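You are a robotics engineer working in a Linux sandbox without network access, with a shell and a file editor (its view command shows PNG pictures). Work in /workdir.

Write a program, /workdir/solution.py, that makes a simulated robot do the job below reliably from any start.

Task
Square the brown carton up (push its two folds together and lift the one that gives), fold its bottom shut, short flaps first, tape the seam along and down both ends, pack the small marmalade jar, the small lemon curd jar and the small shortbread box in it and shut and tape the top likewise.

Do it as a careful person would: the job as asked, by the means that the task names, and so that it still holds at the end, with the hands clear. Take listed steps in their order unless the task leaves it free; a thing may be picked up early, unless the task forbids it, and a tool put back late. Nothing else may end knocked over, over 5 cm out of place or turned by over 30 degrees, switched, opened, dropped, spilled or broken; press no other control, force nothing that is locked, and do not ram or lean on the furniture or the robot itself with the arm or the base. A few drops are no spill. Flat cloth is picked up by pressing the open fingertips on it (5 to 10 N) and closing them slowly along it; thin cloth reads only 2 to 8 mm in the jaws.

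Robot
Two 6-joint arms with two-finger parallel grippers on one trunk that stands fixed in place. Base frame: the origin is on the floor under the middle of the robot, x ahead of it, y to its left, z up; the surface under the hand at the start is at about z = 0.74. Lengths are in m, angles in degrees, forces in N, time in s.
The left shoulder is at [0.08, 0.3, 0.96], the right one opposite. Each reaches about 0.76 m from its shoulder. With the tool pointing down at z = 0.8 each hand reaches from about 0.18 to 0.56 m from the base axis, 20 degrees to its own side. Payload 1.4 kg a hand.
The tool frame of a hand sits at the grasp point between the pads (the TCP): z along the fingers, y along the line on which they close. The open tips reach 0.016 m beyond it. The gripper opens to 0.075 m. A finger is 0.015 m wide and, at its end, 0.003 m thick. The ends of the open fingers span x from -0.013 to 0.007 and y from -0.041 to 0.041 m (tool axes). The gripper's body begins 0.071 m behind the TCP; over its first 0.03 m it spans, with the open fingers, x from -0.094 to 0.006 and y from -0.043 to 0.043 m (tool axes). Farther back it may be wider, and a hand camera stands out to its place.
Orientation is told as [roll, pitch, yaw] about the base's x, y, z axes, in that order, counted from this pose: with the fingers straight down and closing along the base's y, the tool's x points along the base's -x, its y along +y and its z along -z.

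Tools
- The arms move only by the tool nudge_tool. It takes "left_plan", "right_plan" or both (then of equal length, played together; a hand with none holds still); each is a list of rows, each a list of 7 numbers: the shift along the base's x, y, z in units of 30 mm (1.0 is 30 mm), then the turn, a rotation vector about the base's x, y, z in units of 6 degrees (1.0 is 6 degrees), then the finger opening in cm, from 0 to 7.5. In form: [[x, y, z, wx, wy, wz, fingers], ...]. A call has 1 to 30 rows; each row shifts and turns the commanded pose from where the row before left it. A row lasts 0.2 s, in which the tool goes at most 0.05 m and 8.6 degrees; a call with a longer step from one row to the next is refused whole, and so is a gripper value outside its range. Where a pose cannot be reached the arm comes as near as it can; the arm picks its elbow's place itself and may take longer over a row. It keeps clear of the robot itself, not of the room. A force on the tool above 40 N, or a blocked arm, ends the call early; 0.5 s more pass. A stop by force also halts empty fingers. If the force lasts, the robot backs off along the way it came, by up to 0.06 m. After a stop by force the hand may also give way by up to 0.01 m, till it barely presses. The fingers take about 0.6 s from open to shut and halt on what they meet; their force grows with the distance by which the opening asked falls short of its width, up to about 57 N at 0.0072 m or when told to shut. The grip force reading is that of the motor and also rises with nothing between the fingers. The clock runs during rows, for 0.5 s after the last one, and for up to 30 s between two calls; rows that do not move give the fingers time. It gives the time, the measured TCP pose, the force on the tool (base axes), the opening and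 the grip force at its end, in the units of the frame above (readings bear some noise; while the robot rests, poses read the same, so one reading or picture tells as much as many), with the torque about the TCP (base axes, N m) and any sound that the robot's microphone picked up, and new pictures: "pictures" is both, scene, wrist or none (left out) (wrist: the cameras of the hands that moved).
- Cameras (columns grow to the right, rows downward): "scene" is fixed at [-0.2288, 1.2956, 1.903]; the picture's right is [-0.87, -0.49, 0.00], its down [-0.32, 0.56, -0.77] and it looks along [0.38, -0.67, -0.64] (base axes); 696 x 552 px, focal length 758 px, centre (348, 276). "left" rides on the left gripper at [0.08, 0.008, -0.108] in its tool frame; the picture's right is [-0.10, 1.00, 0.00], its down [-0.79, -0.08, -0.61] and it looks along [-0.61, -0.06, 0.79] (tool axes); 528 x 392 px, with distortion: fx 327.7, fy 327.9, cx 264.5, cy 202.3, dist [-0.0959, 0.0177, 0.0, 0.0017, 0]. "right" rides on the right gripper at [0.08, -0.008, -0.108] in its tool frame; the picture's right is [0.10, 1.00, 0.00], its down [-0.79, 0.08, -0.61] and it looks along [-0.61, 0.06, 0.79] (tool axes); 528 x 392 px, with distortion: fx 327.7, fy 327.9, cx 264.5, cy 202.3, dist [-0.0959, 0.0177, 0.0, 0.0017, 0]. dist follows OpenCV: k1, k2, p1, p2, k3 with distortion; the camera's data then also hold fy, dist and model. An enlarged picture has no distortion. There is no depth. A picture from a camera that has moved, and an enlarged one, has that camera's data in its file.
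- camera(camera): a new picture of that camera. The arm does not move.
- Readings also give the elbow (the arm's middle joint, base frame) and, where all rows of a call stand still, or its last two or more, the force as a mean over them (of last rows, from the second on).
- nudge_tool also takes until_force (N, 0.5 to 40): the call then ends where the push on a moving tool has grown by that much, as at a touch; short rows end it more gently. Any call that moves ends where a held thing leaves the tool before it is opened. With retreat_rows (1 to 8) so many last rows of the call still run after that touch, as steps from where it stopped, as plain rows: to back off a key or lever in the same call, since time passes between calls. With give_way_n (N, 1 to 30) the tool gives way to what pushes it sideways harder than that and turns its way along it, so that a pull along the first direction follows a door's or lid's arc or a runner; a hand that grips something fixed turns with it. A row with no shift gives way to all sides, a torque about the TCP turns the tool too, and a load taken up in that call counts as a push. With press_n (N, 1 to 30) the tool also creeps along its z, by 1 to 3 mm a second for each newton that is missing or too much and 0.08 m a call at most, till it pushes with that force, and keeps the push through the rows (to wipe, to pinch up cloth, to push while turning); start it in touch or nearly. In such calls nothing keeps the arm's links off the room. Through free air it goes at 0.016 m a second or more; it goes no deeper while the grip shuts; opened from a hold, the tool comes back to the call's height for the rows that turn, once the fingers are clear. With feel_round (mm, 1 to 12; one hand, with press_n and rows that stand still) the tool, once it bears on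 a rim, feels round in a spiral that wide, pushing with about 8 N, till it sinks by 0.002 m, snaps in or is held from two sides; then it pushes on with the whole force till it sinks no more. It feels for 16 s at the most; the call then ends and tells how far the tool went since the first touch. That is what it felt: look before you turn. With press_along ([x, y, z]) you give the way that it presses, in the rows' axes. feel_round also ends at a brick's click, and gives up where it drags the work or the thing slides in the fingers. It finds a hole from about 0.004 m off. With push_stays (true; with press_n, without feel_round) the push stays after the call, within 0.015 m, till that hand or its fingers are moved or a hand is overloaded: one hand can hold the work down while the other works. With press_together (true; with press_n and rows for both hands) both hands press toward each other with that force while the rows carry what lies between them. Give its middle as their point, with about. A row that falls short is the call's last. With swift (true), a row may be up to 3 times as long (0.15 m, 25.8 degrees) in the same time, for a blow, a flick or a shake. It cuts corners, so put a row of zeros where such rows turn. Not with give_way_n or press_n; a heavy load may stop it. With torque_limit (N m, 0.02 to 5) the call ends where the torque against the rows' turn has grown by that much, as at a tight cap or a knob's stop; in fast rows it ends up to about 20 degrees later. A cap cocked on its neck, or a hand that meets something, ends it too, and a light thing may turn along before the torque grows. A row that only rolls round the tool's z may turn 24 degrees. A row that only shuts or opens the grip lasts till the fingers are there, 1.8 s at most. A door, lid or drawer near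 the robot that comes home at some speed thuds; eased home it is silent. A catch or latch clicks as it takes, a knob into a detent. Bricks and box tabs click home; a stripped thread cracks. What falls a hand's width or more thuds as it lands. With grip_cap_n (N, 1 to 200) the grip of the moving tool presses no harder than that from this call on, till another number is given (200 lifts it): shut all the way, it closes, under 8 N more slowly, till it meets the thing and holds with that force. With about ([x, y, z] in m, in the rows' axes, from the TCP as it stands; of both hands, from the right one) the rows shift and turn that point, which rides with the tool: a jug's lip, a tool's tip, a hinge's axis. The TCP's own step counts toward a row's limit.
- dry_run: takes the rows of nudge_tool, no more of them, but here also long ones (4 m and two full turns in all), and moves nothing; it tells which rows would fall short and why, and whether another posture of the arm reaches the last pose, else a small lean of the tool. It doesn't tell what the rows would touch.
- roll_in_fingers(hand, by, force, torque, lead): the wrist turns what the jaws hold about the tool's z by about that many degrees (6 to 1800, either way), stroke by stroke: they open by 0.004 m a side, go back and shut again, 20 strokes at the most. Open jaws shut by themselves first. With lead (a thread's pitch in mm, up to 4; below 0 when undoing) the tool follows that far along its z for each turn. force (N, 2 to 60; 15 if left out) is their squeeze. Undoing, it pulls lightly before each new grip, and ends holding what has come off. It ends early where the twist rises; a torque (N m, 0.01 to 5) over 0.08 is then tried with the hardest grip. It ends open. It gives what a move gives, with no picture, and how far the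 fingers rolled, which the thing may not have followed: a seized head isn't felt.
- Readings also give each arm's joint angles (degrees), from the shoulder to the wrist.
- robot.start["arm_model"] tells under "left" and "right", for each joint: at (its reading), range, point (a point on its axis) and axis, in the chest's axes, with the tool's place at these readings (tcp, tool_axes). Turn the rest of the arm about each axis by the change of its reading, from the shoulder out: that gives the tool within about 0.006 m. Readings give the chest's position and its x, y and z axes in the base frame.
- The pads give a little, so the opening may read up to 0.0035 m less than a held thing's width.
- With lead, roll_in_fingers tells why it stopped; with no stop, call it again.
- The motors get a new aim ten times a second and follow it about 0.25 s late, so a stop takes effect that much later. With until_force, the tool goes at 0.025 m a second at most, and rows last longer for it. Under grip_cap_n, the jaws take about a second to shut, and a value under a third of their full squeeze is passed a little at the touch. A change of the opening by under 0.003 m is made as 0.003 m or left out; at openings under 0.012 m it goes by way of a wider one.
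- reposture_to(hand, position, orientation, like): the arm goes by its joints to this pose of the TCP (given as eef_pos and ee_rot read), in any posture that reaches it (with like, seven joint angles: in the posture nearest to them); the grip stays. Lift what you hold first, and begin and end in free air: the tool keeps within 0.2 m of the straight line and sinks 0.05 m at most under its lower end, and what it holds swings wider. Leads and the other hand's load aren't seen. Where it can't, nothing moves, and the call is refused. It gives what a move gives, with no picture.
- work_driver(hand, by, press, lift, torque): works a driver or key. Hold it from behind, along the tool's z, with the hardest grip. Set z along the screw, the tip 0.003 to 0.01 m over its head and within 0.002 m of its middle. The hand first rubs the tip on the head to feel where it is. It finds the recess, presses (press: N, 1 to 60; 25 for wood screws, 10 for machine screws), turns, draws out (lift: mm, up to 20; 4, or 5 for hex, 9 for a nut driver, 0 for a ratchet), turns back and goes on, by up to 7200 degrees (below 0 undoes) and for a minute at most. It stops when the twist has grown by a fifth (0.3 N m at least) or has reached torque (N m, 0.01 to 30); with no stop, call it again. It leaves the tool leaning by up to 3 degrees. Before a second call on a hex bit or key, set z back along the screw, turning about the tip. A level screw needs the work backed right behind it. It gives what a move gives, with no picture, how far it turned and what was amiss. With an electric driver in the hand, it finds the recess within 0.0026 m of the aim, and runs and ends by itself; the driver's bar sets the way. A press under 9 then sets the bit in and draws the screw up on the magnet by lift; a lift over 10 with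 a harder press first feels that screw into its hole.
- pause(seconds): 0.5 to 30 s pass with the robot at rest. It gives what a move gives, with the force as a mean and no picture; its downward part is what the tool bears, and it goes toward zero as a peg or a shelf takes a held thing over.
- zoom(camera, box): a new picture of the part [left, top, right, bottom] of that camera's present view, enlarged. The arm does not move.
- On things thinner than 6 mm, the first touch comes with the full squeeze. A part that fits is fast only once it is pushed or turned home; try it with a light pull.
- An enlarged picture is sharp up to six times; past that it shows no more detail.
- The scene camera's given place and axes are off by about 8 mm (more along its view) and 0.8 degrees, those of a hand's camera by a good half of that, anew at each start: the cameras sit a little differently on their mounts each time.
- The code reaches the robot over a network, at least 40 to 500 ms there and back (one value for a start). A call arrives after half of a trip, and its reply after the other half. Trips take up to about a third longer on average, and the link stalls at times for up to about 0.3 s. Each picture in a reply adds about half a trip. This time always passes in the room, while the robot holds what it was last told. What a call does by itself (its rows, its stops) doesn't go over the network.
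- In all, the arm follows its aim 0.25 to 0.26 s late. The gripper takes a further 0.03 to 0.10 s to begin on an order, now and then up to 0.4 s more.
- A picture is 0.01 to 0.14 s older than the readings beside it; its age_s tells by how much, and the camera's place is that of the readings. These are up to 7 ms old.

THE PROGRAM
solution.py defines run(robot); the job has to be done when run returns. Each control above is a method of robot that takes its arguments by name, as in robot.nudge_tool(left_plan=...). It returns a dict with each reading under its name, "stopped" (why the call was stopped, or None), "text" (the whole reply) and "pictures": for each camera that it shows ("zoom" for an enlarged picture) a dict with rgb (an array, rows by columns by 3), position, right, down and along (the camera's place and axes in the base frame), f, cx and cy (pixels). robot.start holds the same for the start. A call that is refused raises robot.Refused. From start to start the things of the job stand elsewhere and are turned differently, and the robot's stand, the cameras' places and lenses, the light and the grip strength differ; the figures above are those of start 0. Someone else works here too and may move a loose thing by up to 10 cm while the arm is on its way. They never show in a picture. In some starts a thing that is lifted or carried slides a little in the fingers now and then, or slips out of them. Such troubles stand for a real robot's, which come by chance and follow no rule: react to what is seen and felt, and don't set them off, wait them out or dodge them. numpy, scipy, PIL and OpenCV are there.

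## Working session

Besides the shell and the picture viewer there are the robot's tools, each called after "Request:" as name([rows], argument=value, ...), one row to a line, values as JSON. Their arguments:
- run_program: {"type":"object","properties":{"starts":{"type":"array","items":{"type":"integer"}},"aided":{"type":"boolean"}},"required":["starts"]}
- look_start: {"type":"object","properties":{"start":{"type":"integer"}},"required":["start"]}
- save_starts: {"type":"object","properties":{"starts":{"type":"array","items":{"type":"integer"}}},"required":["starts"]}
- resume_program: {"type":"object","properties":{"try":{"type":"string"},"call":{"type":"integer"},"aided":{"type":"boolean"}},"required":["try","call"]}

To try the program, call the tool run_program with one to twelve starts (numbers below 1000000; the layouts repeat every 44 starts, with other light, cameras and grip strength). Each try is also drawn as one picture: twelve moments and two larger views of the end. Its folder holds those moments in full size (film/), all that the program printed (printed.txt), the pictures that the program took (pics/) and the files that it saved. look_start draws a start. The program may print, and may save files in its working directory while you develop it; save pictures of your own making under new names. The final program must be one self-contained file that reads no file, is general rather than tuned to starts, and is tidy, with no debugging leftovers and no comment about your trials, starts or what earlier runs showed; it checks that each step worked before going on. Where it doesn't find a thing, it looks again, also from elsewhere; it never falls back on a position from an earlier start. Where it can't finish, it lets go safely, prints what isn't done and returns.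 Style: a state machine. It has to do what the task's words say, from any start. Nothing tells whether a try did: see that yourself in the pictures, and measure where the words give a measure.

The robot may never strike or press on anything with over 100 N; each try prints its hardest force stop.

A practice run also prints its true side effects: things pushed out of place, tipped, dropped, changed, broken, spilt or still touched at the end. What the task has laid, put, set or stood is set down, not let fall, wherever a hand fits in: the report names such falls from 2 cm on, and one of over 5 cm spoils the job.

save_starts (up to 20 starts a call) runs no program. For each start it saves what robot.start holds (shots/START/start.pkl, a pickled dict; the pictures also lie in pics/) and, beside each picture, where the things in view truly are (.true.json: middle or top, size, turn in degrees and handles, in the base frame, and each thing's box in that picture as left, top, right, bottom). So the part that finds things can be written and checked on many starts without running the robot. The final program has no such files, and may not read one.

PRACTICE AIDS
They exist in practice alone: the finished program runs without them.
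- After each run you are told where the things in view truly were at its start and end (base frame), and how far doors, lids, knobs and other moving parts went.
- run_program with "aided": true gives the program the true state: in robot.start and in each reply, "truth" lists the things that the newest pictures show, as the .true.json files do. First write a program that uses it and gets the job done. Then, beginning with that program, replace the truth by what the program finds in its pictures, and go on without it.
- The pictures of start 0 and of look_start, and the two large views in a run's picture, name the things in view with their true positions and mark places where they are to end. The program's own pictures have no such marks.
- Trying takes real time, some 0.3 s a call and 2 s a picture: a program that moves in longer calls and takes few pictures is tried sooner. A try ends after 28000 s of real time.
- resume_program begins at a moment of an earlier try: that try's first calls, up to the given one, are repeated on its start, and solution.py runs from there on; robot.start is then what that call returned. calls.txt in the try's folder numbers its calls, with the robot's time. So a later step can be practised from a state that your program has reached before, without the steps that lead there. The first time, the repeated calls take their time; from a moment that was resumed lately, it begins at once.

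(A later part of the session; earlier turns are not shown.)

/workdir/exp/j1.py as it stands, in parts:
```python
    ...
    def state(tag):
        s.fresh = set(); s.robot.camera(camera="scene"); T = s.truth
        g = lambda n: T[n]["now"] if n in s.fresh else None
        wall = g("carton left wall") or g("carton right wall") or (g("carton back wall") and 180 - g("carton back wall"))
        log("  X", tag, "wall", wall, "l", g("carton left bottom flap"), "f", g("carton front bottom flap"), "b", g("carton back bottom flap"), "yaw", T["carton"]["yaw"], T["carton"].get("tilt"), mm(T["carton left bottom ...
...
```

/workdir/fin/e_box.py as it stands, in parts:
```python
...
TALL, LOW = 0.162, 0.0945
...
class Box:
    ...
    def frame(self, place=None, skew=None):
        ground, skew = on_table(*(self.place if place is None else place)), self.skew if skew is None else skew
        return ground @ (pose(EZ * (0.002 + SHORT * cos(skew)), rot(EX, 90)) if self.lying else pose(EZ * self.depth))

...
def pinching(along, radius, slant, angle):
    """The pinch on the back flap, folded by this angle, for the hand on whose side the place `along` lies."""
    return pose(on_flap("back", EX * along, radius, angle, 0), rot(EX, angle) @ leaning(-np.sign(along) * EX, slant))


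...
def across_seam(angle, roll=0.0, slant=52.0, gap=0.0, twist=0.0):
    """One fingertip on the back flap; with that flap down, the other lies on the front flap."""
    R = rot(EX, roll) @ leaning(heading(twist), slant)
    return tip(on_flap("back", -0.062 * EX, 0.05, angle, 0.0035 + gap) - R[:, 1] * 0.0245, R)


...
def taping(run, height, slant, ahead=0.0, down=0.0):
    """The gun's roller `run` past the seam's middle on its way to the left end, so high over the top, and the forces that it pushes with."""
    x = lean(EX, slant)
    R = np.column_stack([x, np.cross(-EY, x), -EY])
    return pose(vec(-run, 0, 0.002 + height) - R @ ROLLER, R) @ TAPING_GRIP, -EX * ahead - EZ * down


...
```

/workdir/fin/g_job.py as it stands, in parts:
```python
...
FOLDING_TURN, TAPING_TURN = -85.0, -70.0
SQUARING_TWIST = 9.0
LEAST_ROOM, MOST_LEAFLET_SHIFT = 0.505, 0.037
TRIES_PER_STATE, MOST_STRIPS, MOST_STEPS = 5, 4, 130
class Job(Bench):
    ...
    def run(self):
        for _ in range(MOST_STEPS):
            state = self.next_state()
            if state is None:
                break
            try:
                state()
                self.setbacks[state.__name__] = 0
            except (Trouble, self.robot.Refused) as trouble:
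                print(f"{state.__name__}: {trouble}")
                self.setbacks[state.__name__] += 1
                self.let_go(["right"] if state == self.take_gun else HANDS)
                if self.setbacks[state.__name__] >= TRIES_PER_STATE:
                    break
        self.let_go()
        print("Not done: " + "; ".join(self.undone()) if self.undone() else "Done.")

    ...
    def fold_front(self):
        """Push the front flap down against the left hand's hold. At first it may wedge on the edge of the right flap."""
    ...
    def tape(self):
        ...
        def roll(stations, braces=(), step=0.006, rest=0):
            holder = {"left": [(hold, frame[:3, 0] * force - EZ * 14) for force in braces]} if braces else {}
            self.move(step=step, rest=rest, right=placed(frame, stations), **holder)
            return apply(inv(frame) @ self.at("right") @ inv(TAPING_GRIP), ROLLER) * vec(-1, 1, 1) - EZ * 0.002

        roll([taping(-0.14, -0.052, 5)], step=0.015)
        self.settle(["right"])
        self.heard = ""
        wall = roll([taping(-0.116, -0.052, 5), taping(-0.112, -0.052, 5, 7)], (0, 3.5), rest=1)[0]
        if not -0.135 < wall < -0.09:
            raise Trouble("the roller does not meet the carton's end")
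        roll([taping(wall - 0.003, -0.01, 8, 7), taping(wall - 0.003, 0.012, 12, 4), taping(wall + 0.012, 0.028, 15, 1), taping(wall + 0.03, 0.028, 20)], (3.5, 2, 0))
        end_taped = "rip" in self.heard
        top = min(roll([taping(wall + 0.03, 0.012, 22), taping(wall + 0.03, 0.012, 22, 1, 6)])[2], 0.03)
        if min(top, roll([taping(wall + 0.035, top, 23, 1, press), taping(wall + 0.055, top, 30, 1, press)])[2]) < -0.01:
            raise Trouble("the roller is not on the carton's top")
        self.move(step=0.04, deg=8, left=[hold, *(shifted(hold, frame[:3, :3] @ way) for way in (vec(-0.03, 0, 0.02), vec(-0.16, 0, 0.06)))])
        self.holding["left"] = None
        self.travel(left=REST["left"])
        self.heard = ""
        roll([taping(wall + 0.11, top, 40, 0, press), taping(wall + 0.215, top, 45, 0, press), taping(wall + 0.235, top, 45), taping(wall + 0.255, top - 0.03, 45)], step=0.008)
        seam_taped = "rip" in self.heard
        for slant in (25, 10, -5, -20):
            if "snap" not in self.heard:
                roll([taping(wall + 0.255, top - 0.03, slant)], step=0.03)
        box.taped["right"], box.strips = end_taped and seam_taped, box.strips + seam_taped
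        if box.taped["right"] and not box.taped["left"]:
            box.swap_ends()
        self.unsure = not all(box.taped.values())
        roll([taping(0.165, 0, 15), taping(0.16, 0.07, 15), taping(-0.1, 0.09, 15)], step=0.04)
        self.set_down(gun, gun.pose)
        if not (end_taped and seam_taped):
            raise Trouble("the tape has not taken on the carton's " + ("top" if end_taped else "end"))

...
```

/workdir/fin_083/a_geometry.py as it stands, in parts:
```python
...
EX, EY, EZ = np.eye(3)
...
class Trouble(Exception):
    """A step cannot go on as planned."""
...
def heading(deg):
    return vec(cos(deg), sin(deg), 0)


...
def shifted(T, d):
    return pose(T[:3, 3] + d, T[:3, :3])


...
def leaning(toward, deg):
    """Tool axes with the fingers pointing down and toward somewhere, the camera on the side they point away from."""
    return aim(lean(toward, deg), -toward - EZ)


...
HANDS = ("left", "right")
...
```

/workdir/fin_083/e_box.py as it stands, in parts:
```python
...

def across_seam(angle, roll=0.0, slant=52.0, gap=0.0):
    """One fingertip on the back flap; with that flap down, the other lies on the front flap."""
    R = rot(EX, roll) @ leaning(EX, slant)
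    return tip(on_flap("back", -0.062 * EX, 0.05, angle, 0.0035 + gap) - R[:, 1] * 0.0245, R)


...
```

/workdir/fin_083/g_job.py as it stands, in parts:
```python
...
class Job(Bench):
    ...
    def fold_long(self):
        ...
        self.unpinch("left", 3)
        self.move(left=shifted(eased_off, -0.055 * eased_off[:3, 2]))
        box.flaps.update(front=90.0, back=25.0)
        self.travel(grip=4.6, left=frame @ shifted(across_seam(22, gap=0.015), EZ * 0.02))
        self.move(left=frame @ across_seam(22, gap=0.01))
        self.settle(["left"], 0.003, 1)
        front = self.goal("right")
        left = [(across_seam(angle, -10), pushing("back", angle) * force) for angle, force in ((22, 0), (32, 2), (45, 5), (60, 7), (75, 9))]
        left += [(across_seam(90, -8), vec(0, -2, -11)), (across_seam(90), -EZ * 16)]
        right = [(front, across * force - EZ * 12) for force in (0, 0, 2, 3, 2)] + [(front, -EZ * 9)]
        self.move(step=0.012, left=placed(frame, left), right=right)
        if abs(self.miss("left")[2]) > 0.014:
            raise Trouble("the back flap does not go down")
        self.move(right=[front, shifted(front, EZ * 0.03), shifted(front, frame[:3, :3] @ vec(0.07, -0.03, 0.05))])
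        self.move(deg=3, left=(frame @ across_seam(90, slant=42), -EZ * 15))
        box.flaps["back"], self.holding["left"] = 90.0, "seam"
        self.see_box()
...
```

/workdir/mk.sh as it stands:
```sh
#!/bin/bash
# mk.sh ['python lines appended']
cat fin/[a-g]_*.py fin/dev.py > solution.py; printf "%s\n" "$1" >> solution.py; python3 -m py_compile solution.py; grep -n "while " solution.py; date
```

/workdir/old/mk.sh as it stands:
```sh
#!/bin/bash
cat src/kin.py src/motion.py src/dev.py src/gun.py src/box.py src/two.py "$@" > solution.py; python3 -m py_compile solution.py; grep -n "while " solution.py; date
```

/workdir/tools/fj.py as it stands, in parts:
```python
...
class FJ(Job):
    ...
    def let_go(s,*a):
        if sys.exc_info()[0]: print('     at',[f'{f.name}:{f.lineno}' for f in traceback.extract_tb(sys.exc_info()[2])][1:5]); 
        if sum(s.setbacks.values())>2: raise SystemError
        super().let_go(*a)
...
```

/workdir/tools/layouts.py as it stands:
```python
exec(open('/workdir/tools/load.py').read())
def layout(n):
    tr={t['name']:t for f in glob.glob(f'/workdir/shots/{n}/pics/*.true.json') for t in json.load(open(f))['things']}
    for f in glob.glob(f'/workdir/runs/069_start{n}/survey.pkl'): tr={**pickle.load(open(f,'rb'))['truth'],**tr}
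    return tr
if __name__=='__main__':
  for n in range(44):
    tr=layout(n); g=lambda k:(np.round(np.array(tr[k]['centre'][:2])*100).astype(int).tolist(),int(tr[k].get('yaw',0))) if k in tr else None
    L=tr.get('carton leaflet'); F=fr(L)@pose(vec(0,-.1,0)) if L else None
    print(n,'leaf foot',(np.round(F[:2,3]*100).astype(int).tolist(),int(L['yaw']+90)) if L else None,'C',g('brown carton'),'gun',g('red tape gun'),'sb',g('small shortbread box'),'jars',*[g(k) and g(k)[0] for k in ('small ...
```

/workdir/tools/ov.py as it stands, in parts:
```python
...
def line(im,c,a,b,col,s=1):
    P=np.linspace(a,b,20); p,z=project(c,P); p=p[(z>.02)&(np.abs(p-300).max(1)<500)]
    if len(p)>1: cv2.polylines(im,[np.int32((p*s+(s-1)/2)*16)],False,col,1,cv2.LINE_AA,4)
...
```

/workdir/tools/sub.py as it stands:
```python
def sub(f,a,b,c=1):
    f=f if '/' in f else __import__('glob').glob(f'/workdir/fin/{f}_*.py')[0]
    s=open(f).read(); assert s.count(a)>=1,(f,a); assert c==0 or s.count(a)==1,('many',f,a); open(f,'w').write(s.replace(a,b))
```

```bash
cd /workdir && ls runs | tail -12; grep -n "== \|TROUBLE" runs/087_start14/log.txt; awk '/== .* tape$/{f=1} f{print}' runs/087_start14/log.txt | cut -c1-220 | head -30; echo; awk '/== .* tape$/{f=1;n=0} f&&n<18{print; n++}' runs/083_start36/log.txt | cut -c1-220 | head -38; grep -n "def taping" -A12 fin/*.py | head -40
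```

```text
079_start29
080_start14
081_start14
082_start14
083_start22
083_start34
083_start36
083_start42
084_start14
085_start14
086_start14
087_start14
1:== c338 t498 real1 fold_long
18:== c354 t522 real49 take_gun
27:== c362 t538 real85 tape
43:!! TROUBLE tape the tape has not taken on the carton's top ['tape:1803']
46:== c380 t585 real166 take_stock
47:== end 166
== c362 t538 real85 tape
   c363 t540 tape:1776<<module>:74 R[2, -3, 3] a1 f[-2, -1, 2] w22 
   c364 t540 settle:573<tape:1777 R[0, 1, 0] a1 f[0, -2, 0] w22 
   c365 t543 tape:1779<<module>:74 R[0, -1, -3] a2 f[3, -7, 0] w22 L[1, 2, -4] a1 f[-2, 5, 13] w46 
   c366 t548 tape:1782<<module>:74 R[-1, -1, 1] a1 f[-4, -7, -9] w22 L[1, 4, -5] a2 f[-1, 3, 12] w46  rip, rip 
   c367 t550 tape:1784<<module>:74 R[0, 0, -8] a1 f[1, 1, 5] w22 
   c368 t553 tape:1785<<module>:74 R[1, -1, 0] a1 f[-2, -7, 4] w22 
   c369 t555 tape:1787<<module>:74 L[6, -1, 9] a2 f[1, -2, -3] w46 
   c370 t559 travel:562<tape:1789 L[0, 0, 2] a1 f[-6, -4, -5] w46 
   c372 t567 tape:1791<<module>:74 R[-3, -6, 8] a2 f[0, -13, -3] w22  snap 
   c373 t571 tape:1800<<module>:74 R[1, -8, 13] a3 f[4, 4, 1] w22 
   c374 t576 travel:562<set_down:1262 R[1, 4, 1] a1 f[-1, 1, -1] w22 
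   c375 t578 set_down:1265<tape:1801 R[12, 6, 10] a4 f[0, -1, 4] w22 
   c376 t578 release:1256<set_down:1266 R[11, 6, 7] a4 f[1, -1, 8] w22 
   c377 t580 fingers:577<release:1257 R[3, 3, -3] a2 f[-1, -1, 4] w74 
   c378 t581 set_down:1267<tape:1801 R[7, 1, -1] a2 f[1, 0, -4] w74 
!! TROUBLE tape the tape has not taken on the carton's top ['tape:1803']
   c379 t584 travel:562<withdraw:1952 R[3, 6, 0] a2 f[-1, -1, -5] w74 
   c380 t585 travel:562<withdraw:1952 L[0, 1, 3] a1 f[-2, -1, 0] w46 
== c380 t585 real166 take_stock
== end 166

== c198 t325 real682 tape
   c199 t326 tape:1751<<module>:74 R[1, 0, 0] a0 f[-1, -2, 2] w22 
   c200 t328 tape:1754<<module>:74 R[0, 3, 3] a1 f[3, -7, 1] w22 L[-1, -1, -3] a1 f[0, 4, 12] w46  rip 
   c201 t334 tape:1757<<module>:74 R[0, -2, 0] a0 f[-3, -7, -9] w22 L[-1, 1, -4] a2 f[-2, 1, 11] w46  rip, rip 
   c202 t336 tape:1759<<module>:74 R[-1, -1, -8] a1 f[2, -2, 4] w22 
   c203 t339 tape:1760<<module>:74 R[0, -3, -1] a0 f[0, -7, 2] w22  rip, rip 
   c204 t341 tape:1762<<module>:74 L[4, -1, 4] a1 f[-2, -2, -5] w46 
   c205 t345 travel:562<tape:1764 L[0, 0, 1] a0 f[-5, -5, -5] w46 
   c207 t353 tape:1766<<module>:74 R[1, -6, 9] a2 f[-1, -13, -4] w22  rip, rip, rip  rip 
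   c208 t355 tape:1770<<module>:74 R[1, 1, -1] a1 f[0, 9, -5] w22 
   c209 t356 tape:1770<<module>:74 R[1, 0, 2] a1 f[1, 10, -3] w22 
   c210 t358 tape:1770<<module>:74 R[1, 0, 0] a1 f[2, 8, -3] w22 
   c211 t359 tape:1770<<module>:74 R[3, -1, 6] a2 f[2, 8, -3] w22  snap 
   c212 t363 tape:1775<<module>:74 R[3, -10, 9] a2 f[2, 4, 1] w22 
   c213 t369 travel:562<set_down:1251 R[0, -2, 5] a1 f[-7, 5, -3] w22 
   c214 t370 set_down:1254<tape:1776 R[1, -3, 3] a1 f[2, 1, 0] w22 
   c215 t371 release:1245<set_down:1255 R[2, -1, -1] a2 f[0, -1, 5] w22 
   c216 t372 fingers:577<release:1246 R[-1, 1, -3] a2 f[-1, 0, 4] w75 
== c255 t442 real887 tape
   c256 t443 tape:1751<<module>:74 R[0, 2, -2] a1 f[0, -1, 3] w22 
   c257 t446 tape:1754<<module>:74 R[-1, 5, 1] a2 f[11, -5, -2] w22 L[-5, 3, -4] a2 f[-4, 4, 18] w46 
   c258 t451 tape:1757<<module>:74 R[0, 0, -1] a1 f[-4, -7, -9] w22 L[-5, 4, -5] a2 f[-2, -1, 18] w46  rip, rip 
   c259 t453 tape:1759<<module>:74 R[1, 2, -3] a1 f[1, 0, 7] w22  rip 
   c260 t456 tape:1760<<module>:74 R[2, 1, -1] a0 f[-1, -6, 4] w22  rip 
   c261 t459 tape:1762<<module>:74 L[-1, -1, 6] a1 f[3, -4, 3] w46 
   c262 t463 travel:562<tape:1764 L[2, 3, 2] a1 f[-7, -4, -4] w46 
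   c264 t471 tape:1766<<module>:74 R[1, -2, 8] a2 f[0, -12, -4] w22  rip, rip, rip  rip 
   c265 t473 tape:1770<<module>:74 R[-1, 2, 2] a2 f[0, 10, -5] w22 
   c266 t474 tape:1770<<module>:74 R[0, 1, 3] a1 f[1, 9, -3] w22 
   c267 t475 tape:1770<<module>:74 R[0, 1, 0] a1 f[2, 9, -2] w22 
   c268 t477 tape:1770<<module>:74 R[3, 0, 6] a2 f[3, 7, -2] w22  snap 
   c269 t481 tape:1775<<module>:74 R[5, -8, 9] a3 f[4, 2, 0] w22 
   c270 t487 travel:562<set_down:1251 R[0, 1, 2] a1 f[1, 0, 0] w22 
   c271 t488 set_down:1254<tape:1776 R[-2, -1, 2] a2 f[1, 0, 2] w22 
   c272 t489 release:1245<set_down:1255 R[-2, 0, -2] a2 f[2, -2, 7] w22 
   c273 t491 fingers:577<release:1246 R[-6, 2, -9] a2 f[2, -1, 3] w75 
== c459 t838 real1608 tape
   c460 t839 tape:1751<<module>:74 R[1, -2, 2] a1 f[1, -2, 3] w22 
fin/e_box.py:159:def taping(run, height, slant, ahead=0.0, down=0.0):
fin/e_box.py-160-    """The gun's roller `run` past the seam's middle on its way to the left end, so high over the top, and the forces that it pushes with."""
fin/e_box.py-161-    x = lean(EX, slant)
fin/e_box.py-162-    R = np.column_stack([x, np.cross(-EY, x), -EY])
fin/e_box.py-163-    return pose(vec(-run, 0, 0.002 + height) - R @ ROLLER, R) @ TAPING_GRIP, -EX * ahead - EZ * down
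fin/e_box.py-164-
fin/e_box.py-165-
fin/e_box.py-166-def item_grip(thing, pitch):
fin/e_box.py-167-    return pose(EZ * (0.054 if thing.period < 90 else 0.036), leaning(-EX, pitch))
fin/e_box.py-168-
fin/e_box.py-169-
fin/e_box.py-170-def packing_way(thing, packed_jars):
fin/e_box.py-171-    """The poses of a thing, about the carton's foot, from above it to its place inside. The left third stays free for the left flap."""
--
fin/g_job.py:94:    def taping_place(self):
fin/g_job.py-95-        return vec(min(0.385, self.spot - 0.118), -0.05, TAPING_TURN)
fin/g_job.py-96-
fin/g_job.py-97-    def steering_goal(self):
fin/g_job.py-98-        return vec(min(0.38, self.spot - 0.11), 0.0, -92) if self.box.sealed else self.taping_place()
fin/g_job.py-99-
fin/g_job.py-100-    def work_zone(self):
fin/g_job.py-101-        """The part of the table that the carton and the hands need."""
fin/g_job.py-102-        x = self.folding_place()[0]
fin/g_job.py-103-        blocks = [block(on_table(x, 0), (-0.3, -0.26, -0.1), (0.18, 0.31, 0.3))]
fin/g_job.py-104-        if self.box is None:
fin/g_job.py-105-            now, goal = self.flat_place(), self.squaring_place()
fin/g_job.py-106-            for share in np.linspace(0, 1, 9):
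```

```bash
cd /workdir && grep -n "twist" fin/*.py; grep -n "def across_seam" -A10 fin/e_box.py; grep -n "heard" fin/*.py | grep -v dev.py; grep -n "stub\|view" tools/fj.py | head
```

```text
fin/e_box.py:130:def across_seam(angle, roll=0.0, slant=52.0, gap=0.0, twist=0.0):
fin/e_box.py:132:    R = rot(EX, roll) @ leaning(heading(twist), slant)
fin/g_job.py:439:        The open tube springs a little out of square. A twist of the two fingertips, one on each flap, takes that out before it is taped.
fin/g_job.py:442:        across, twist = frame[:3, 1], -SQUARING_TWIST * (box.depth == TALL)
fin/g_job.py:454:        left = [(shifted(across_seam(angle, roll, twist=twist * max(0, angle - 60) / 30), -EY * sway), pushing("back", angle) * force)
fin/g_job.py:457:        self.move(step=0.012, left=placed(frame, left + [(across_seam(90, twist=twist), -EZ * 16)]), right=right)
130:def across_seam(angle, roll=0.0, slant=52.0, gap=0.0, twist=0.0):
131-    """One fingertip on the back flap; with that flap down, the other lies on the front flap."""
132-    R = rot(EX, roll) @ leaning(heading(twist), slant)
133-    return tip(on_flap("back", -0.062 * EX, 0.05, angle, 0.0035 + gap) - R[:, 1] * 0.0245, R)
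134-
135-
136-def round_corner(hand, bearing, diagonal, height, gap, cramp):
137-    """Open fingertips on both sides of an upright corner, about the carton's foot, with the left hand at this bearing."""
138-    s = SIDE[hand]
139-    own, mirror = 90 + s * (bearing - 90), vec(1, s, 1)
140-    swing = np.interp(own, (43, 65, 90, 137), (30, 12, 0, -20 - 8 * cramp))
fin/b_motion.py:176:        self.heard = ""
fin/b_motion.py:184:        self.heard += " ".join(re.findall(r"heard:.*", reply["text"]))
fin/g_job.py:497:        self.heard = ""
fin/g_job.py:502:        end_taped = "rip" in self.heard
fin/g_job.py:509:        self.heard = ""
fin/g_job.py:511:        seam_taped = "rip" in self.heard
fin/g_job.py:513:            if "snap" not in self.heard:
1:"""offline check of the whole job on an ideal robot with stubbed perception: python3 tools/fj.py START.. [-v]"""
30:    def view(s,h): s.robot.t+=.4; s.robot.pics+=1
32:        s.survey_views(); tr=layout(s.robot.n)
```

```bash
cd /workdir && cp -r fin fin_087 && cat > /tmp/e1.py <<'EOF'
exec(open('/workdir/tools/sub.py').read())
sub('e','def across_seam(angle, roll=0.0, slant=52.0, gap=0.0, twist=0.0):','def across_seam(angle, roll=0.0, slant=52.0, gap=0.0):')
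sub('e','leaning(heading(twist), slant)','leaning(EX, slant)')
sub('g','SQUARING_TWIST = 9.0\n','SQUARING_SHIFT = 0.007\n')
sub('g','The open tube springs a little out of square. A twist of the two fingertips, one on each flap, takes that out before it is taped.','The open tube springs a little out of square. Before it lets go of the back flap, the left hand draws that wall back into line.')
sub('g','''        across, twist = frame[:3, 1], -SQUARING_TWIST * (box.depth == TALL)
        self.fold_front()
        eased_off = self.pinch_frame @ pinching(-0.085, 0.05, 74, 25)
''','''        across = frame[:3, 1]
        self.fold_front()
        eased_off = self.pinch_frame @ shifted(pinching(-0.085, 0.05, 74, 25), -EX * SQUARING_SHIFT * (box.depth == TALL))
''')
sub('g','across_seam(angle, roll, twist=twist * max(0, angle - 60) / 30)','across_seam(angle, roll)')
sub('g','across_seam(90, twist=twist)','across_seam(90)')
sub('g','''        roll([taping(wall - 0.003, -0.01, 8, 7), taping(wall - 0.003, 0.012, 12, 4), taping(wall + 0.012, 0.028, 15, 1), taping(wall + 0.03, 0.028, 20)], (3.5, 2, 0))
        end_taped = "rip" in self.heard
        top = min(roll([taping(wall + 0.03, 0.012, 22), taping(wall + 0.03, 0.012, 22, 1, 6)])[2], 0.03)
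        if min(top, roll([taping(wall + 0.035, top, 23, 1, press), taping(wall + 0.055, top, 30, 1, press)])[2]) < -0.01:
            raise Trouble("the roller is not on the carton's top")
''','''        climb = ((-0.003, -0.01, 8, 7), (-0.003, 0.002, 10, 7), (-0.001, 0.015, 13, 3), (0.011, 0.028, 15, 1))
        roll([taping(wall + run, *rest) for run, *rest in climb], (3.5, 3.5, 2, 0))
        end_taped, self.heard = "rip" in self.heard, ""
        for start in (wall + 0.023, wall + 0.016):
            top = min(roll([taping(start, 0.028, 20), taping(start, 0.012, 22), taping(start, 0.012, 22, 1, 6)])[2], 0.03)
            if min(top, roll([taping(start + 0.005, top, 23, 1, press), taping(wall + 0.055, top, 30, 1, press)])[2]) < -0.01:
                raise Trouble("the roller is not on the carton's top")
            if "rip" in self.heard:
                break
            roll([taping(wall + 0.05, 0.028, 28)])
        else:
            raise Trouble("the tape has not taken on the carton's top")
        end_taped = end_taped and "snap" not in self.heard
''')
sub('g','''                self.let_go(["right"] if state == self.take_gun else HANDS)
''','''                keep_seam = self.holding["left"] == "seam" and state in (self.take_gun, self.tape) and self.setbacks[state.__name__] < 3
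                self.let_go(["right"] if keep_seam else HANDS)
''')
sub('g','''            raise Trouble("the tape has not taken on the carton's " + ("top" if end_taped else "end"))''','''            raise Trouble("the tape has not taken on the carton's " + ("seam" if end_taped else "end"))''')
sub('/workdir/tools/fj.py','"""offline check of the whole job on an ideal robot with stubbed perception: python3 tools/fj.py START.. [-v]"""','"""offline check of the whole job on an ideal robot with stubbed perception: python3 tools/fj.py START.. [-v]"""')
EOF
python3 /tmp/e1.py; cat tools/fj.py | sed -n 1,75p
```

```text
"""offline check of the whole job on an ideal robot with stubbed perception: python3 tools/fj.py START.. [-v]"""
exec(open('/workdir/tools/layouts.py').read().split("if __name__")[0])
import traceback
VERB='-v' in sys.argv
class Fake:
    class Refused(Exception): pass
    def __init__(s,n):
        s.n=n; s.start=pickle.load(open(f'/workdir/shots/{n}/start.pkl','rb')); s.T={h:read_pose(s.start,h) for h in HANDS}; s.W={h:.075 for h in HANDS}; s.t=0.; s.calls=0; s.pics=0
    def reply(s,**k):
        r=dict(clock=round(s.t,1),stopped=None,text='',pictures={},**k); s.calls+=1
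        for h in HANDS:
            r[h+'_eef_pos']=s.T[h][:3,3]; r[h+'_ee_rot']=Rotation.from_matrix(s.T[h][:3,:3]@DOWN.T).as_euler('xyz',degrees=True); r[h+'_ft_force']=np.zeros(3); r[h+'_gripper_width']=s.W[h]
        return r
    def nudge_tool(s,left_plan=None,right_plan=None,**k):
        P={h:p for h,p in (('left',left_plan),('right',right_plan)) if p}
        for i in range(len(next(iter(P.values())))):
            for h,p in P.items():
                r=np.array(p[i]); s.T[h]=pose(s.T[h][:3,3]+r[:3]*.03,from_rotvec(r[3:6]*6)@s.T[h][:3,:3]); s.W[h]=r[6]/100
                assert norm(r[:3])*.03<=.05 and norm(r[3:6])*6<=8.6 and 0<=r[6]<=7.5,r
            s.t+=.2
        s.t+=.8
        return s.reply()
JOINT_LAG*=0; JOINT_PLAY*=0
Thing.refine=lambda s,v,T:(T,1.)
Box.match=lambda s,v:(1,1)
Box.bare_length=lambda s,v:0
def agreement(*a): return (2,1)
class FJ(Job):
    def at(s,h): return s.arms[h].goal
    def view(s,h): s.robot.t+=.4; s.robot.pics+=1
    def survey(s):
        s.survey_views(); tr=layout(s.robot.n)
        if 'red tape gun' not in tr: tr['red tape gun']=dict(centre=[.45,tr['small shortbread box']['centre'][1]-.18],yaw=5)
        tp=true_poses(tr,s.robot.n)
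        s.flat.pose,s.gun.pose=tp['carton'],tp['gun']
        for t,k in zip(s.items,('short','lemon','marm')): t.pose=tp[k]
        far=max(tp['carton'][0,3]+.2,*[t.pose[0,3]+.08 for t in s.items if abs(t.pose[1,3])<.3],.56)
        s.leaflet.pose=fr(tr['carton leaflet'])@pose(vec(0,-.1,0),rot(EZ,90)) if 'carton leaflet' in tr else on_table(far,.03)
        near=s.leaflet.pose[0,3]-.46; r=tp['gun'][1,3]-.22; s.edges=np.array([[near,r],[near+.69,r+1.28]])
        if 'SPOT' in os.environ: s.leaflet.pose=shifted(s.leaflet.pose,EX*(float(os.environ['SPOT'])-s.free_reach()))
        s.travel(**REST); s.spot=s.free_reach(); s.leaflet_home=s.leaflet.pose
    def search(s,*a): return True
    def orient_flat(s,v): pass
    def see_box(s):
        v=s.look(s.box.middle(),s.free_hands())
        if s.box.lying: s.box.skew=min(s.box.skew,10)
        return v
    def fingers(s,h,o,f=200):
        super().fingers(h,o,f)
        fr_=sys._getframe(1)
        return np.mean(fr_.f_locals['thing'].widths) if fr_.f_code.co_name=='lift' else .0025
    def still_held(s,t): return True
    def take_stock(s):
        s.unsure=False; s.see_box()
    def move(s,*a,**k):
        s.heard+='rip'; who=sys._getframe(1); who=who.f_back if who.f_code.co_name in('travel','move','roll') else who; who=f'{who.f_code.co_name}:{who.f_lineno}'
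        log_=[]
        for h in HANDS:
            if h in k:
                arm=s.arms[h]
                def hf(T,f,arm=arm,h=h):
                    o=Arm.head_for(arm,T,f); log_.append((h,arm.q,arm.grip,o)); return o
                arm.head_for=hf
        q0={h:s.arms[h].q for h in HANDS}
        super().move(*a,**k)
        Q={h:np.array([q for g,q,_,_ in log_ if g==h] or [q0[h]]) for h in HANDS}
        B={h:s.arms[h].balls(Q[h]) for h in HANDS}
        for h in HANDS:
            if h in k:
                c,r=B[h]; m=min((Q[h]-JOINT_RANGE[:,0]).min(),(JOINT_RANGE[:,1]-Q[h]).min(),Q[h][:,2].min()-20)
                if m<2: s.warn(f'{h} joint margin {m:.0f}',who)
                for name,bl in [('trunk',TRUNK),('leaflet',s.leaflet.blocks() if s.leaflet.pose is not None else []),('wall',s.obstacles()[-2:] if s.edges is not None else [])]+[(t.name,t.blocks()) for t in [s.gun,*s.items] if t in s.loose_things() and s.target is not t]:
                    d=(distance_to(bl,c)-r).min()
                    D=distance_to(bl,c)-r; i,j=np.unravel_index(D.argmin(),D.shape)
                    if d<-.003: s.warn(f'{h[0]} {name} {d*1000:.0f} row{i}/{len(D)} b{j} {mm(c[i,j])}',who)
```

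```bash
cd /workdir && cat > /tmp/e2.py <<'EOF'
exec(open('/workdir/tools/sub.py').read())
sub('g','''keep_seam = self.holding["left"] == "seam" and state in (self.take_gun, self.tape) and self.setbacks[state.__name__] < 3''','''keep_seam = state == self.take_gun or (state == self.tape and self.holding["left"] == "seam" and self.setbacks["tape"] < 3)''')
sub('/workdir/tools/fj.py','Box.bare_length=lambda s,v:0\n','Box.bare_length=lambda s,v:0\nBox.touch_up=lambda s,v:None\n')
EOF
python3 /tmp/e2.py; (python3 tools/fj.py 36 | tail -12 | cut -c1-200) & (python3 tools/fj.py 14 | tail -12 | cut -c1-200); wait; ./mk.sh 'RESUME=("077_start14",338); UNTIL=lambda s,n: n=="take_gun" and s.box.strips or s.before'
```

```text
== start 36
   push_leaflet 11s None l leaflet -22 row6/9 b2 [529 138 786]@push_leaflet:1433 r leaflet -22 row8/9 b2 [480 -97 786]@push_leaflet:1433 l leaflet -16 row0/2 b0 [523 140 782]@push_leaflet:1434 r leafl
   stand_up 16s [  0.36   0.   -85.  ] r trunk -13 row12/13 b6 [157 -32 883]@stand_up:1568 r trunk -6 row0/4 b10 [155 -40 892]@stand_up:1569
Done.
36 spot 0.47 t 869 calls 365 pics 98 cpu 16 
== start 14
   push_leaflet 11s None l leaflet -22 row6/9 b2 [574 171 786]@push_leaflet:1433 r leaflet -22 row6/9 b16 [511 -35 786]@push_leaflet:1433 l leaflet -16 row0/2 b0 [568 173 782]@push_leaflet:1434 r leaf
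   stand_up 16s [  0.37   0.   -85.  ] r trunk -6 row12/13 b10 [164 -42 890]@stand_up:1568
Done.
14 spot 0.49 t 878 calls 364 pics 98 cpu 16 
885:    It is TALL while it stands on its unfolded top flaps and LOW once its bottom is shut. Lying, it has its back wall uppermost.
1768:        """Lay a strip up the right end and along the seam while the left hand holds the carton, and cut it beyond the left end."""
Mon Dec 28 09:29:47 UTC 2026
```

Request:
resume_program(try="077_start14", call=338, aided=true)

```text
start 14: the program ran to its end; ended at 639 s after 77 calls; force stops 0; side effects: none; picture: runs/088_start14/film.png
truly, at the start (base frame, m): brown carton middle [0.282, 0.063, 0.742], turned -118.0 degrees; small marmalade jar middle [0.257, 0.288, 0.771], turned 12.0 degrees; brown carton inside top [0.247, 0.082, 0.813], turned -118.0 degrees; small lemon curd jar middle [0.375, 0.282, 0.771], turned -25.0 degrees; small shortbread box middle [0.47, -0.231, 0.76], turned -174.0 degrees; brown carton back wall middle [0.216, -0.06, 0.751], turned to 178.0 degrees (shut 90.0, open 0.0); brown carton back top flap middle [0.287, -0.099, 0.751], turned to 0.0 degrees (shut 90.0, open 0.0); brown carton front top flap middle [0.354, 0.024, 0.742], turned to 0.0 degrees (shut 90.0, open 0.0); brown carton left wall middle [0.296, 0.089, 0.748], turned to 2.0 degrees (shut 90.0, open 0.0); brown carton back bottom flap middle [0.144, -0.022, 0.751], turned to 0.0 degrees (shut 90.0, open 0.0); brown carton left top flap middle [0.364, 0.052, 0.748], turned to 0.0 degrees (shut 90.0, open 0.0); brown carton front bottom flap middle [0.21, 0.101, 0.742], turned to 0.0 degrees (shut 90.0, open 0.0); brown carton left bottom flap middle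 [0.228, 0.126, 0.748], turned to 0.0 degrees (shut 90.0, open 0.0); carton leaflet middle [0.61, 0.063, 0.873], turned -107.0 degrees; red tape gun middle [0.426, -0.386, 0.769], turned 9.0 degrees
truly, at the end (base frame, m): brown carton middle [0.431, -0.028, 0.856], turned 112.0 degrees; small marmalade jar middle [0.248, 0.359, 0.771], turned 103.0 degrees; brown carton inside top [0.365, -0.055, 0.896], turned 112.0 degrees; small lemon curd jar middle [0.377, 0.365, 0.771], turned -26.0 degrees; small shortbread box middle [0.494, -0.429, 0.76], turned -119.0 degrees; brown carton right bottom flap middle [0.339, 0.006, 0.898], turned to 89.9 degrees (shut 90.0, open 0.0); brown carton back bottom flap middle [0.331, -0.068, 0.902], turned to 89.9 degrees (shut 90.0, open 0.0); brown carton right wall middle [0.326, 0.039, 0.856], turned to 89.6 degrees (shut 90.0, open 0.0); brown carton back wall middle [0.298, -0.082, 0.856], turned to 90.4 degrees (shut 90.0, open 0.0); brown carton left bottom flap middle [0.39, -0.116, 0.896], turned to 93.5 degrees (shut 90.0, open 0.0); brown carton front bottom flap middle [0.398, -0.042, 0.902], turned to 90.3 degrees (shut 90.0, open 0.0); brown carton left wall middle [0.403, -0.149, 0.856], turned to 89.6 degrees (shut 90.0, open 0.0); brown carton right top flap middle [0.326, 0.039, 0.779], turned to -0.2 degrees (shut 90.0, open 0.0); brown carton back top flap middle [0.301, -0.081, 0.775], turned to 5.2 degrees (shut 90.0, open 0.0); brown carton left top flap middle [0.403, -0.149, 0.779], turned to 0.0 degrees (shut 90.0, open 0.0); brown carton front top flap middle [0.431, -0.028, 0.775], turned to 0.8 degrees (shut 90.0, open 0.0)
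truly, parts that move: brown carton back wall turns from 90 (shut) to 0 (open) degrees: 178 at the start, 90.3 to 178 on the way, 90.4 at the end; brown carton back top flap turns from 90 (shut) to 0 (open) degrees: 0 at the start, 0 to 6.7 on the way, 5.2 at the end; brown carton front top flap turns from 90 (shut) to 0 (open) degrees: 0 at the start, 0 to 2.3 on the way, 0.8 at the end; brown carton left wall turns from 90 (shut) to 0 (open) degrees: 2 at the start, 2 to 89.7 on the way, 89.6 at the end; brown carton back bottom flap turns from 90 (shut) to 0 (open) degrees: 0 at the start, 0 to 90 on the way, 89.9 at the end; brown carton left top flap turns from 90 (shut) to 0 (open) degrees: 0 at the start, 0 to 0 on the way, 0 at the end; brown carton front bottom flap turns from 90 (shut) to 0 (open) degrees: 0 at the start, 0 to 90.4 on the way, 90.3 at the end; brown carton left bottom flap turns from 90 (shut) to 0 (open) degrees: 0 at the start, 0 to 94 on the way, 93.5 at the end
stopped in take_gun
```

```bash
cd /workdir && cut -c1-230 runs/088_start14/log.txt | grep -v "travel:\|set_down\|release" | head -80
```

```text
== c338 t498 real1 fold_long
   c341 t503 push:1706<fold_front:1714 L[-6, -1, -3] a2 f[1, -2, 6] w3 R[9, 5, -4] a2 f[2, 1, 14] w0 
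   c342 t505 fold_long:1727<<module>:74 L[-4, -5, -2] a1 f[1, -6, -7] w3 
   c343 t505 unpinch:1595<fold_long:1728 L[-4, -5, -1] a1 f[2, -4, -4] w3 
   c344 t507 fingers:577<unpinch:1596 L[-2, -3, -1] a1 f[0, -3, -5] w30 
   c345 t508 fold_long:1729<<module>:74 L[6, 1, 8] a2 f[5, -3, 0] w30 
   c347 t511 fold_long:1732<<module>:74 L[-1, 1, -1] a1 f[0, 1, 3] w46 
  TOUCH [0. 0. 0. 0. 0. 0. 0. 0.]
   c349 t515 fold_long:1739<<module>:74 L[-1, 6, -6] a1 f[3, -1, 15] w46 R[12, 6, -3] a3 f[3, 2, 11] w0 
   c350 t517 fold_long:1742<<module>:74 R[2, 2, -3] a1 f[0, 2, -5] w0 
   c351 t518 fold_long:1743<<module>:74 L[3, 4, -5] a1 f[-2, 3, 11] w46 
  BOX c353 exp[373, -51][-70, 1, 39, 91, 90, 90] est[371, -48][-71, -1, 90, 91, 92, 90]  sc[0.95] 6s | true M[359, -54, 856] yaw -71.0 tilt 90 wall 89.6 {'l': 93.9, 'r': 90.0, 'f': 90.3, 'b': 89.0}
== c353 t521 real47 take_gun
  FIND c355 tape gun [360, -420] -> [361, -419] 70 share 0.76 | true [358, -429, 769] 70.0 0
   c356 t528 lift:1234<lift:1484 R[-6, -4, -2] a3 f[0, -3, 4] w75 
   c357 t529 settle:573<lift:1235 R[0, 0, -2] a0 f[-6, 5, 3] w75 
   c358 t530 fingers:577<lift:1236 R[1, 0, -1] a1 f[-7, 5, 4] w22 
   c359 t531 lift:1243<lift:1484 R[1, 2, -3] a1 f[1, 0, -9] w22 
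   c360 t532 take_gun:1757<<module>:74 R[0, 3, -4] a1 f[1, 1, -9] w22 
== c361 t538 real78 tape
   c362 t539 tape:1777<<module>:74 R[0, 0, -2] a0 f[-1, -2, 2] w22 
   c363 t541 tape:1780<<module>:74 R[0, 1, 4] a1 f[8, -5, -2] w22 L[3, 3, -4] a1 f[-3, 6, 10] w46  rip 
   c364 t545 tape:1784<<module>:74 R[-2, 3, -7] a1 f[-4, -6, -10] w22 L[3, 4, -4] a2 f[0, 0, 12] w46  rip, rip 
   c365 t548 tape:1787<<module>:74 R[0, 1, -7] a1 f[1, -2, 6] w22 
   c366 t551 tape:1788<<module>:74 R[2, -2, 0] a1 f[-2, -7, 4] w22  rip, rip 
   c367 t554 tape:1796<<module>:74 L[5, 0, 0] a1 f[3, -3, 1] w46 
   c370 t565 tape:1800<<module>:74 R[1, -6, 3] a2 f[-1, -13, -3] w22  rip, rip, rip  rip, rip 
   c371 t567 tape:1804<<module>:74 R[2, 4, -8] a1 f[1, 11, -6] w22 
   c372 t569 tape:1804<<module>:74 R[2, 3, -1] a2 f[2, 10, -4] w22 
   c373 t570 tape:1804<<module>:74 R[2, 1, 1] a1 f[3, 9, -3] w22 
   c374 t571 tape:1804<<module>:74 R[1, 2, 6] a1 f[3, 8, -4] w22  snap 
   c375 t575 tape:1809<<module>:74 R[2, -5, 13] a3 f[4, 4, 1] w22 
== c380 t586 real170 take_stock
  BARE 1 0.0 [np.float64(0.0), np.float64(0.0)]
  BOX c383 exp[371, -48][109, -1, 91, 90, 90, 92] est[367, -51][109, -1, 90, 90, 90, 90]  sc[0.91] 7s | true M[358, -53, 856] yaw -71.0 tilt 90 wall 89.6 {'l': 93.9, 'r': 90.0, 'f': 90.3, 'b': 90.0}
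== c383 t590 real177 steer
   c385 t595 steer:1845<<module>:74 L[-4, 0, 2] a1 f[2, 2, 4] w60 R[-5, -6, -5] a3 f[1, -2, 4] w60 
   c386 t596 steer:1846<<module>:74 L[1, -2, -1] a0 f[9, 1, 0] w60 R[1, -4, -5] a2 f[-8, -5, -1] w60 
   c387 t598 steer:1847<<module>:74 L[1, 7, -3] a1 f[4, -2, 0] w60 R[-7, -6, -3] a1 f[-8, -5, -1] w60 
   c388 t600 steer:1848<<module>:74 L[5, -2, 3] a2 f[2, 1, -5] w60 R[1, 3, -9] a0 f[0, 0, -3] w60 
  BARE 1 0.0 [np.float64(0.0), np.float64(0.0)]
  BOX c391 exp[344, 0][182, -1, 90, 90, 90, 90] est[347, 2][178, 0, 90, 90, 90, 90]  sc[0.91] 4s | true M[336, -3, 856] yaw -1.0 tilt 90 wall 89.6 {'l': 93.8, 'r': 90.0, 'f': 90.3, 'b': 90.0}
== c391 t603 real194 steer
   c393 t607 steer:1845<<module>:74 L[-5, -1, 1] a2 f[2, 2, 3] w60 R[-8, -5, -10] a3 f[-2, 2, 4] w60 
   c394 t609 steer:1846<<module>:74 L[-3, 2, -8] a2 f[13, 3, -2] w60 R[-5, -3, -8] a1 f[-10, -7, -1] w60 
   c395 t611 steer:1847<<module>:74 L[-1, 15, -7] a3 f[6, 4, 1] w60 R[-10, -12, -8] a3 f[-9, -5, -1] w60 
   c396 t613 steer:1848<<module>:74 L[6, -5, 7] a2 f[0, -2, -4] w60 R[-1, 0, -7] a0 f[0, 1, -4] w60 
  BARE 1 0.0 [np.float64(0.0), np.float64(0.0)]
  BOX c399 exp[344, 0][272, 0, 90, 90, 90, 90] est[350, 5][257, 0, 90, 90, 90, 90]  sc[0.89] 4s | true M[338, -4, 856] yaw 79.0 tilt 90 wall 89.6 {'l': 93.5, 'r': 90.0, 'f': 90.3, 'b': 89.9}
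== c399 t616 real212 steer
   c401 t620 steer:1845<<module>:74 L[-8, 3, -4] a2 f[1, 2, 4] w60 R[-8, -1, -1] a2 f[1, -2, 4] w60 
   c402 t621 steer:1846<<module>:74 L[-4, 2, -2] a1 f[-7, 6, 0] w60 R[-1, -1, -4] a1 f[8, -2, -1] w60 
   c403 t622 steer:1847<<module>:74 L[4, 4, -1] a1 f[7, 1, -1] w60 R[-13, -2, -3] a2 f[-11, -4, -1] w60 
   c404 t624 steer:1848<<module>:74 L[2, -2, 1] a2 f[-2, -3, -5] w60 R[-1, 5, -5] a1 f[0, 1, -5] w60 
  BARE 1 0.0 [np.float64(0.0), np.float64(0.0)]
  BOX c407 exp[344, 0][272, 0, 90, 90, 90, 90] est[350, -1][267, 2, 90, 90, 90, 90]  sc[0.89] 5s | true M[336, -1, 856] yaw 87.0 tilt 90 wall 89.6 {'l': 93.5, 'r': 90.0, 'f': 90.3, 'b': 89.9}
== c407 t627 real229 steer
   c409 t631 steer:1845<<module>:74 L[-3, 3, 1] a1 f[1, 1, 2] w60 R[-8, 0, -5] a2 f[0, -1, 3] w60 
   c410 t632 steer:1846<<module>:74 L[-2, -1, -4] a2 f[12, 3, 0] w60 R[-2, -5, -5] a2 f[-8, -8, -1] w60 
   c411 t634 steer:1847<<module>:74 L[-2, -1, -2] a1 f[11, 0, 0] w60 R[1, -1, -3] a1 f[-9, -2, -1] w60 
   c412 t636 steer:1848<<module>:74 L[0, -4, -2] a2 f[0, -2, -4] w60 R[2, 0, -2] a1 f[1, 3, -5] w60 
  BARE 1 0.0 [np.float64(0.0), np.float64(0.0)]
  BOX c415 exp[371, -50][290, 2, 90, 90, 90, 90] est[377, -48][292, 2, 90, 90, 90, 90]  sc[0.85] 6s | true M[364, -55, 856] yaw 112.0 tilt 90 wall 89.6 {'l': 93.5, 'r': 89.9, 'f': 90.3, 'b': 89.9}
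== c415 t639 real247 take_gun
== end 247
```

```bash
cd /workdir && ./mk.sh && rm -rf fin_088 && cp -r fin fin_088
```

```text
885:    It is TALL while it stands on its unfolded top flaps and LOW once its bottom is shut. Lying, it has its back wall uppermost.
1768:        """Lay a strip up the right end and along the seam while the left hand holds the carton, and cut it beyond the left end."""
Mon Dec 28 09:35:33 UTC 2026
```

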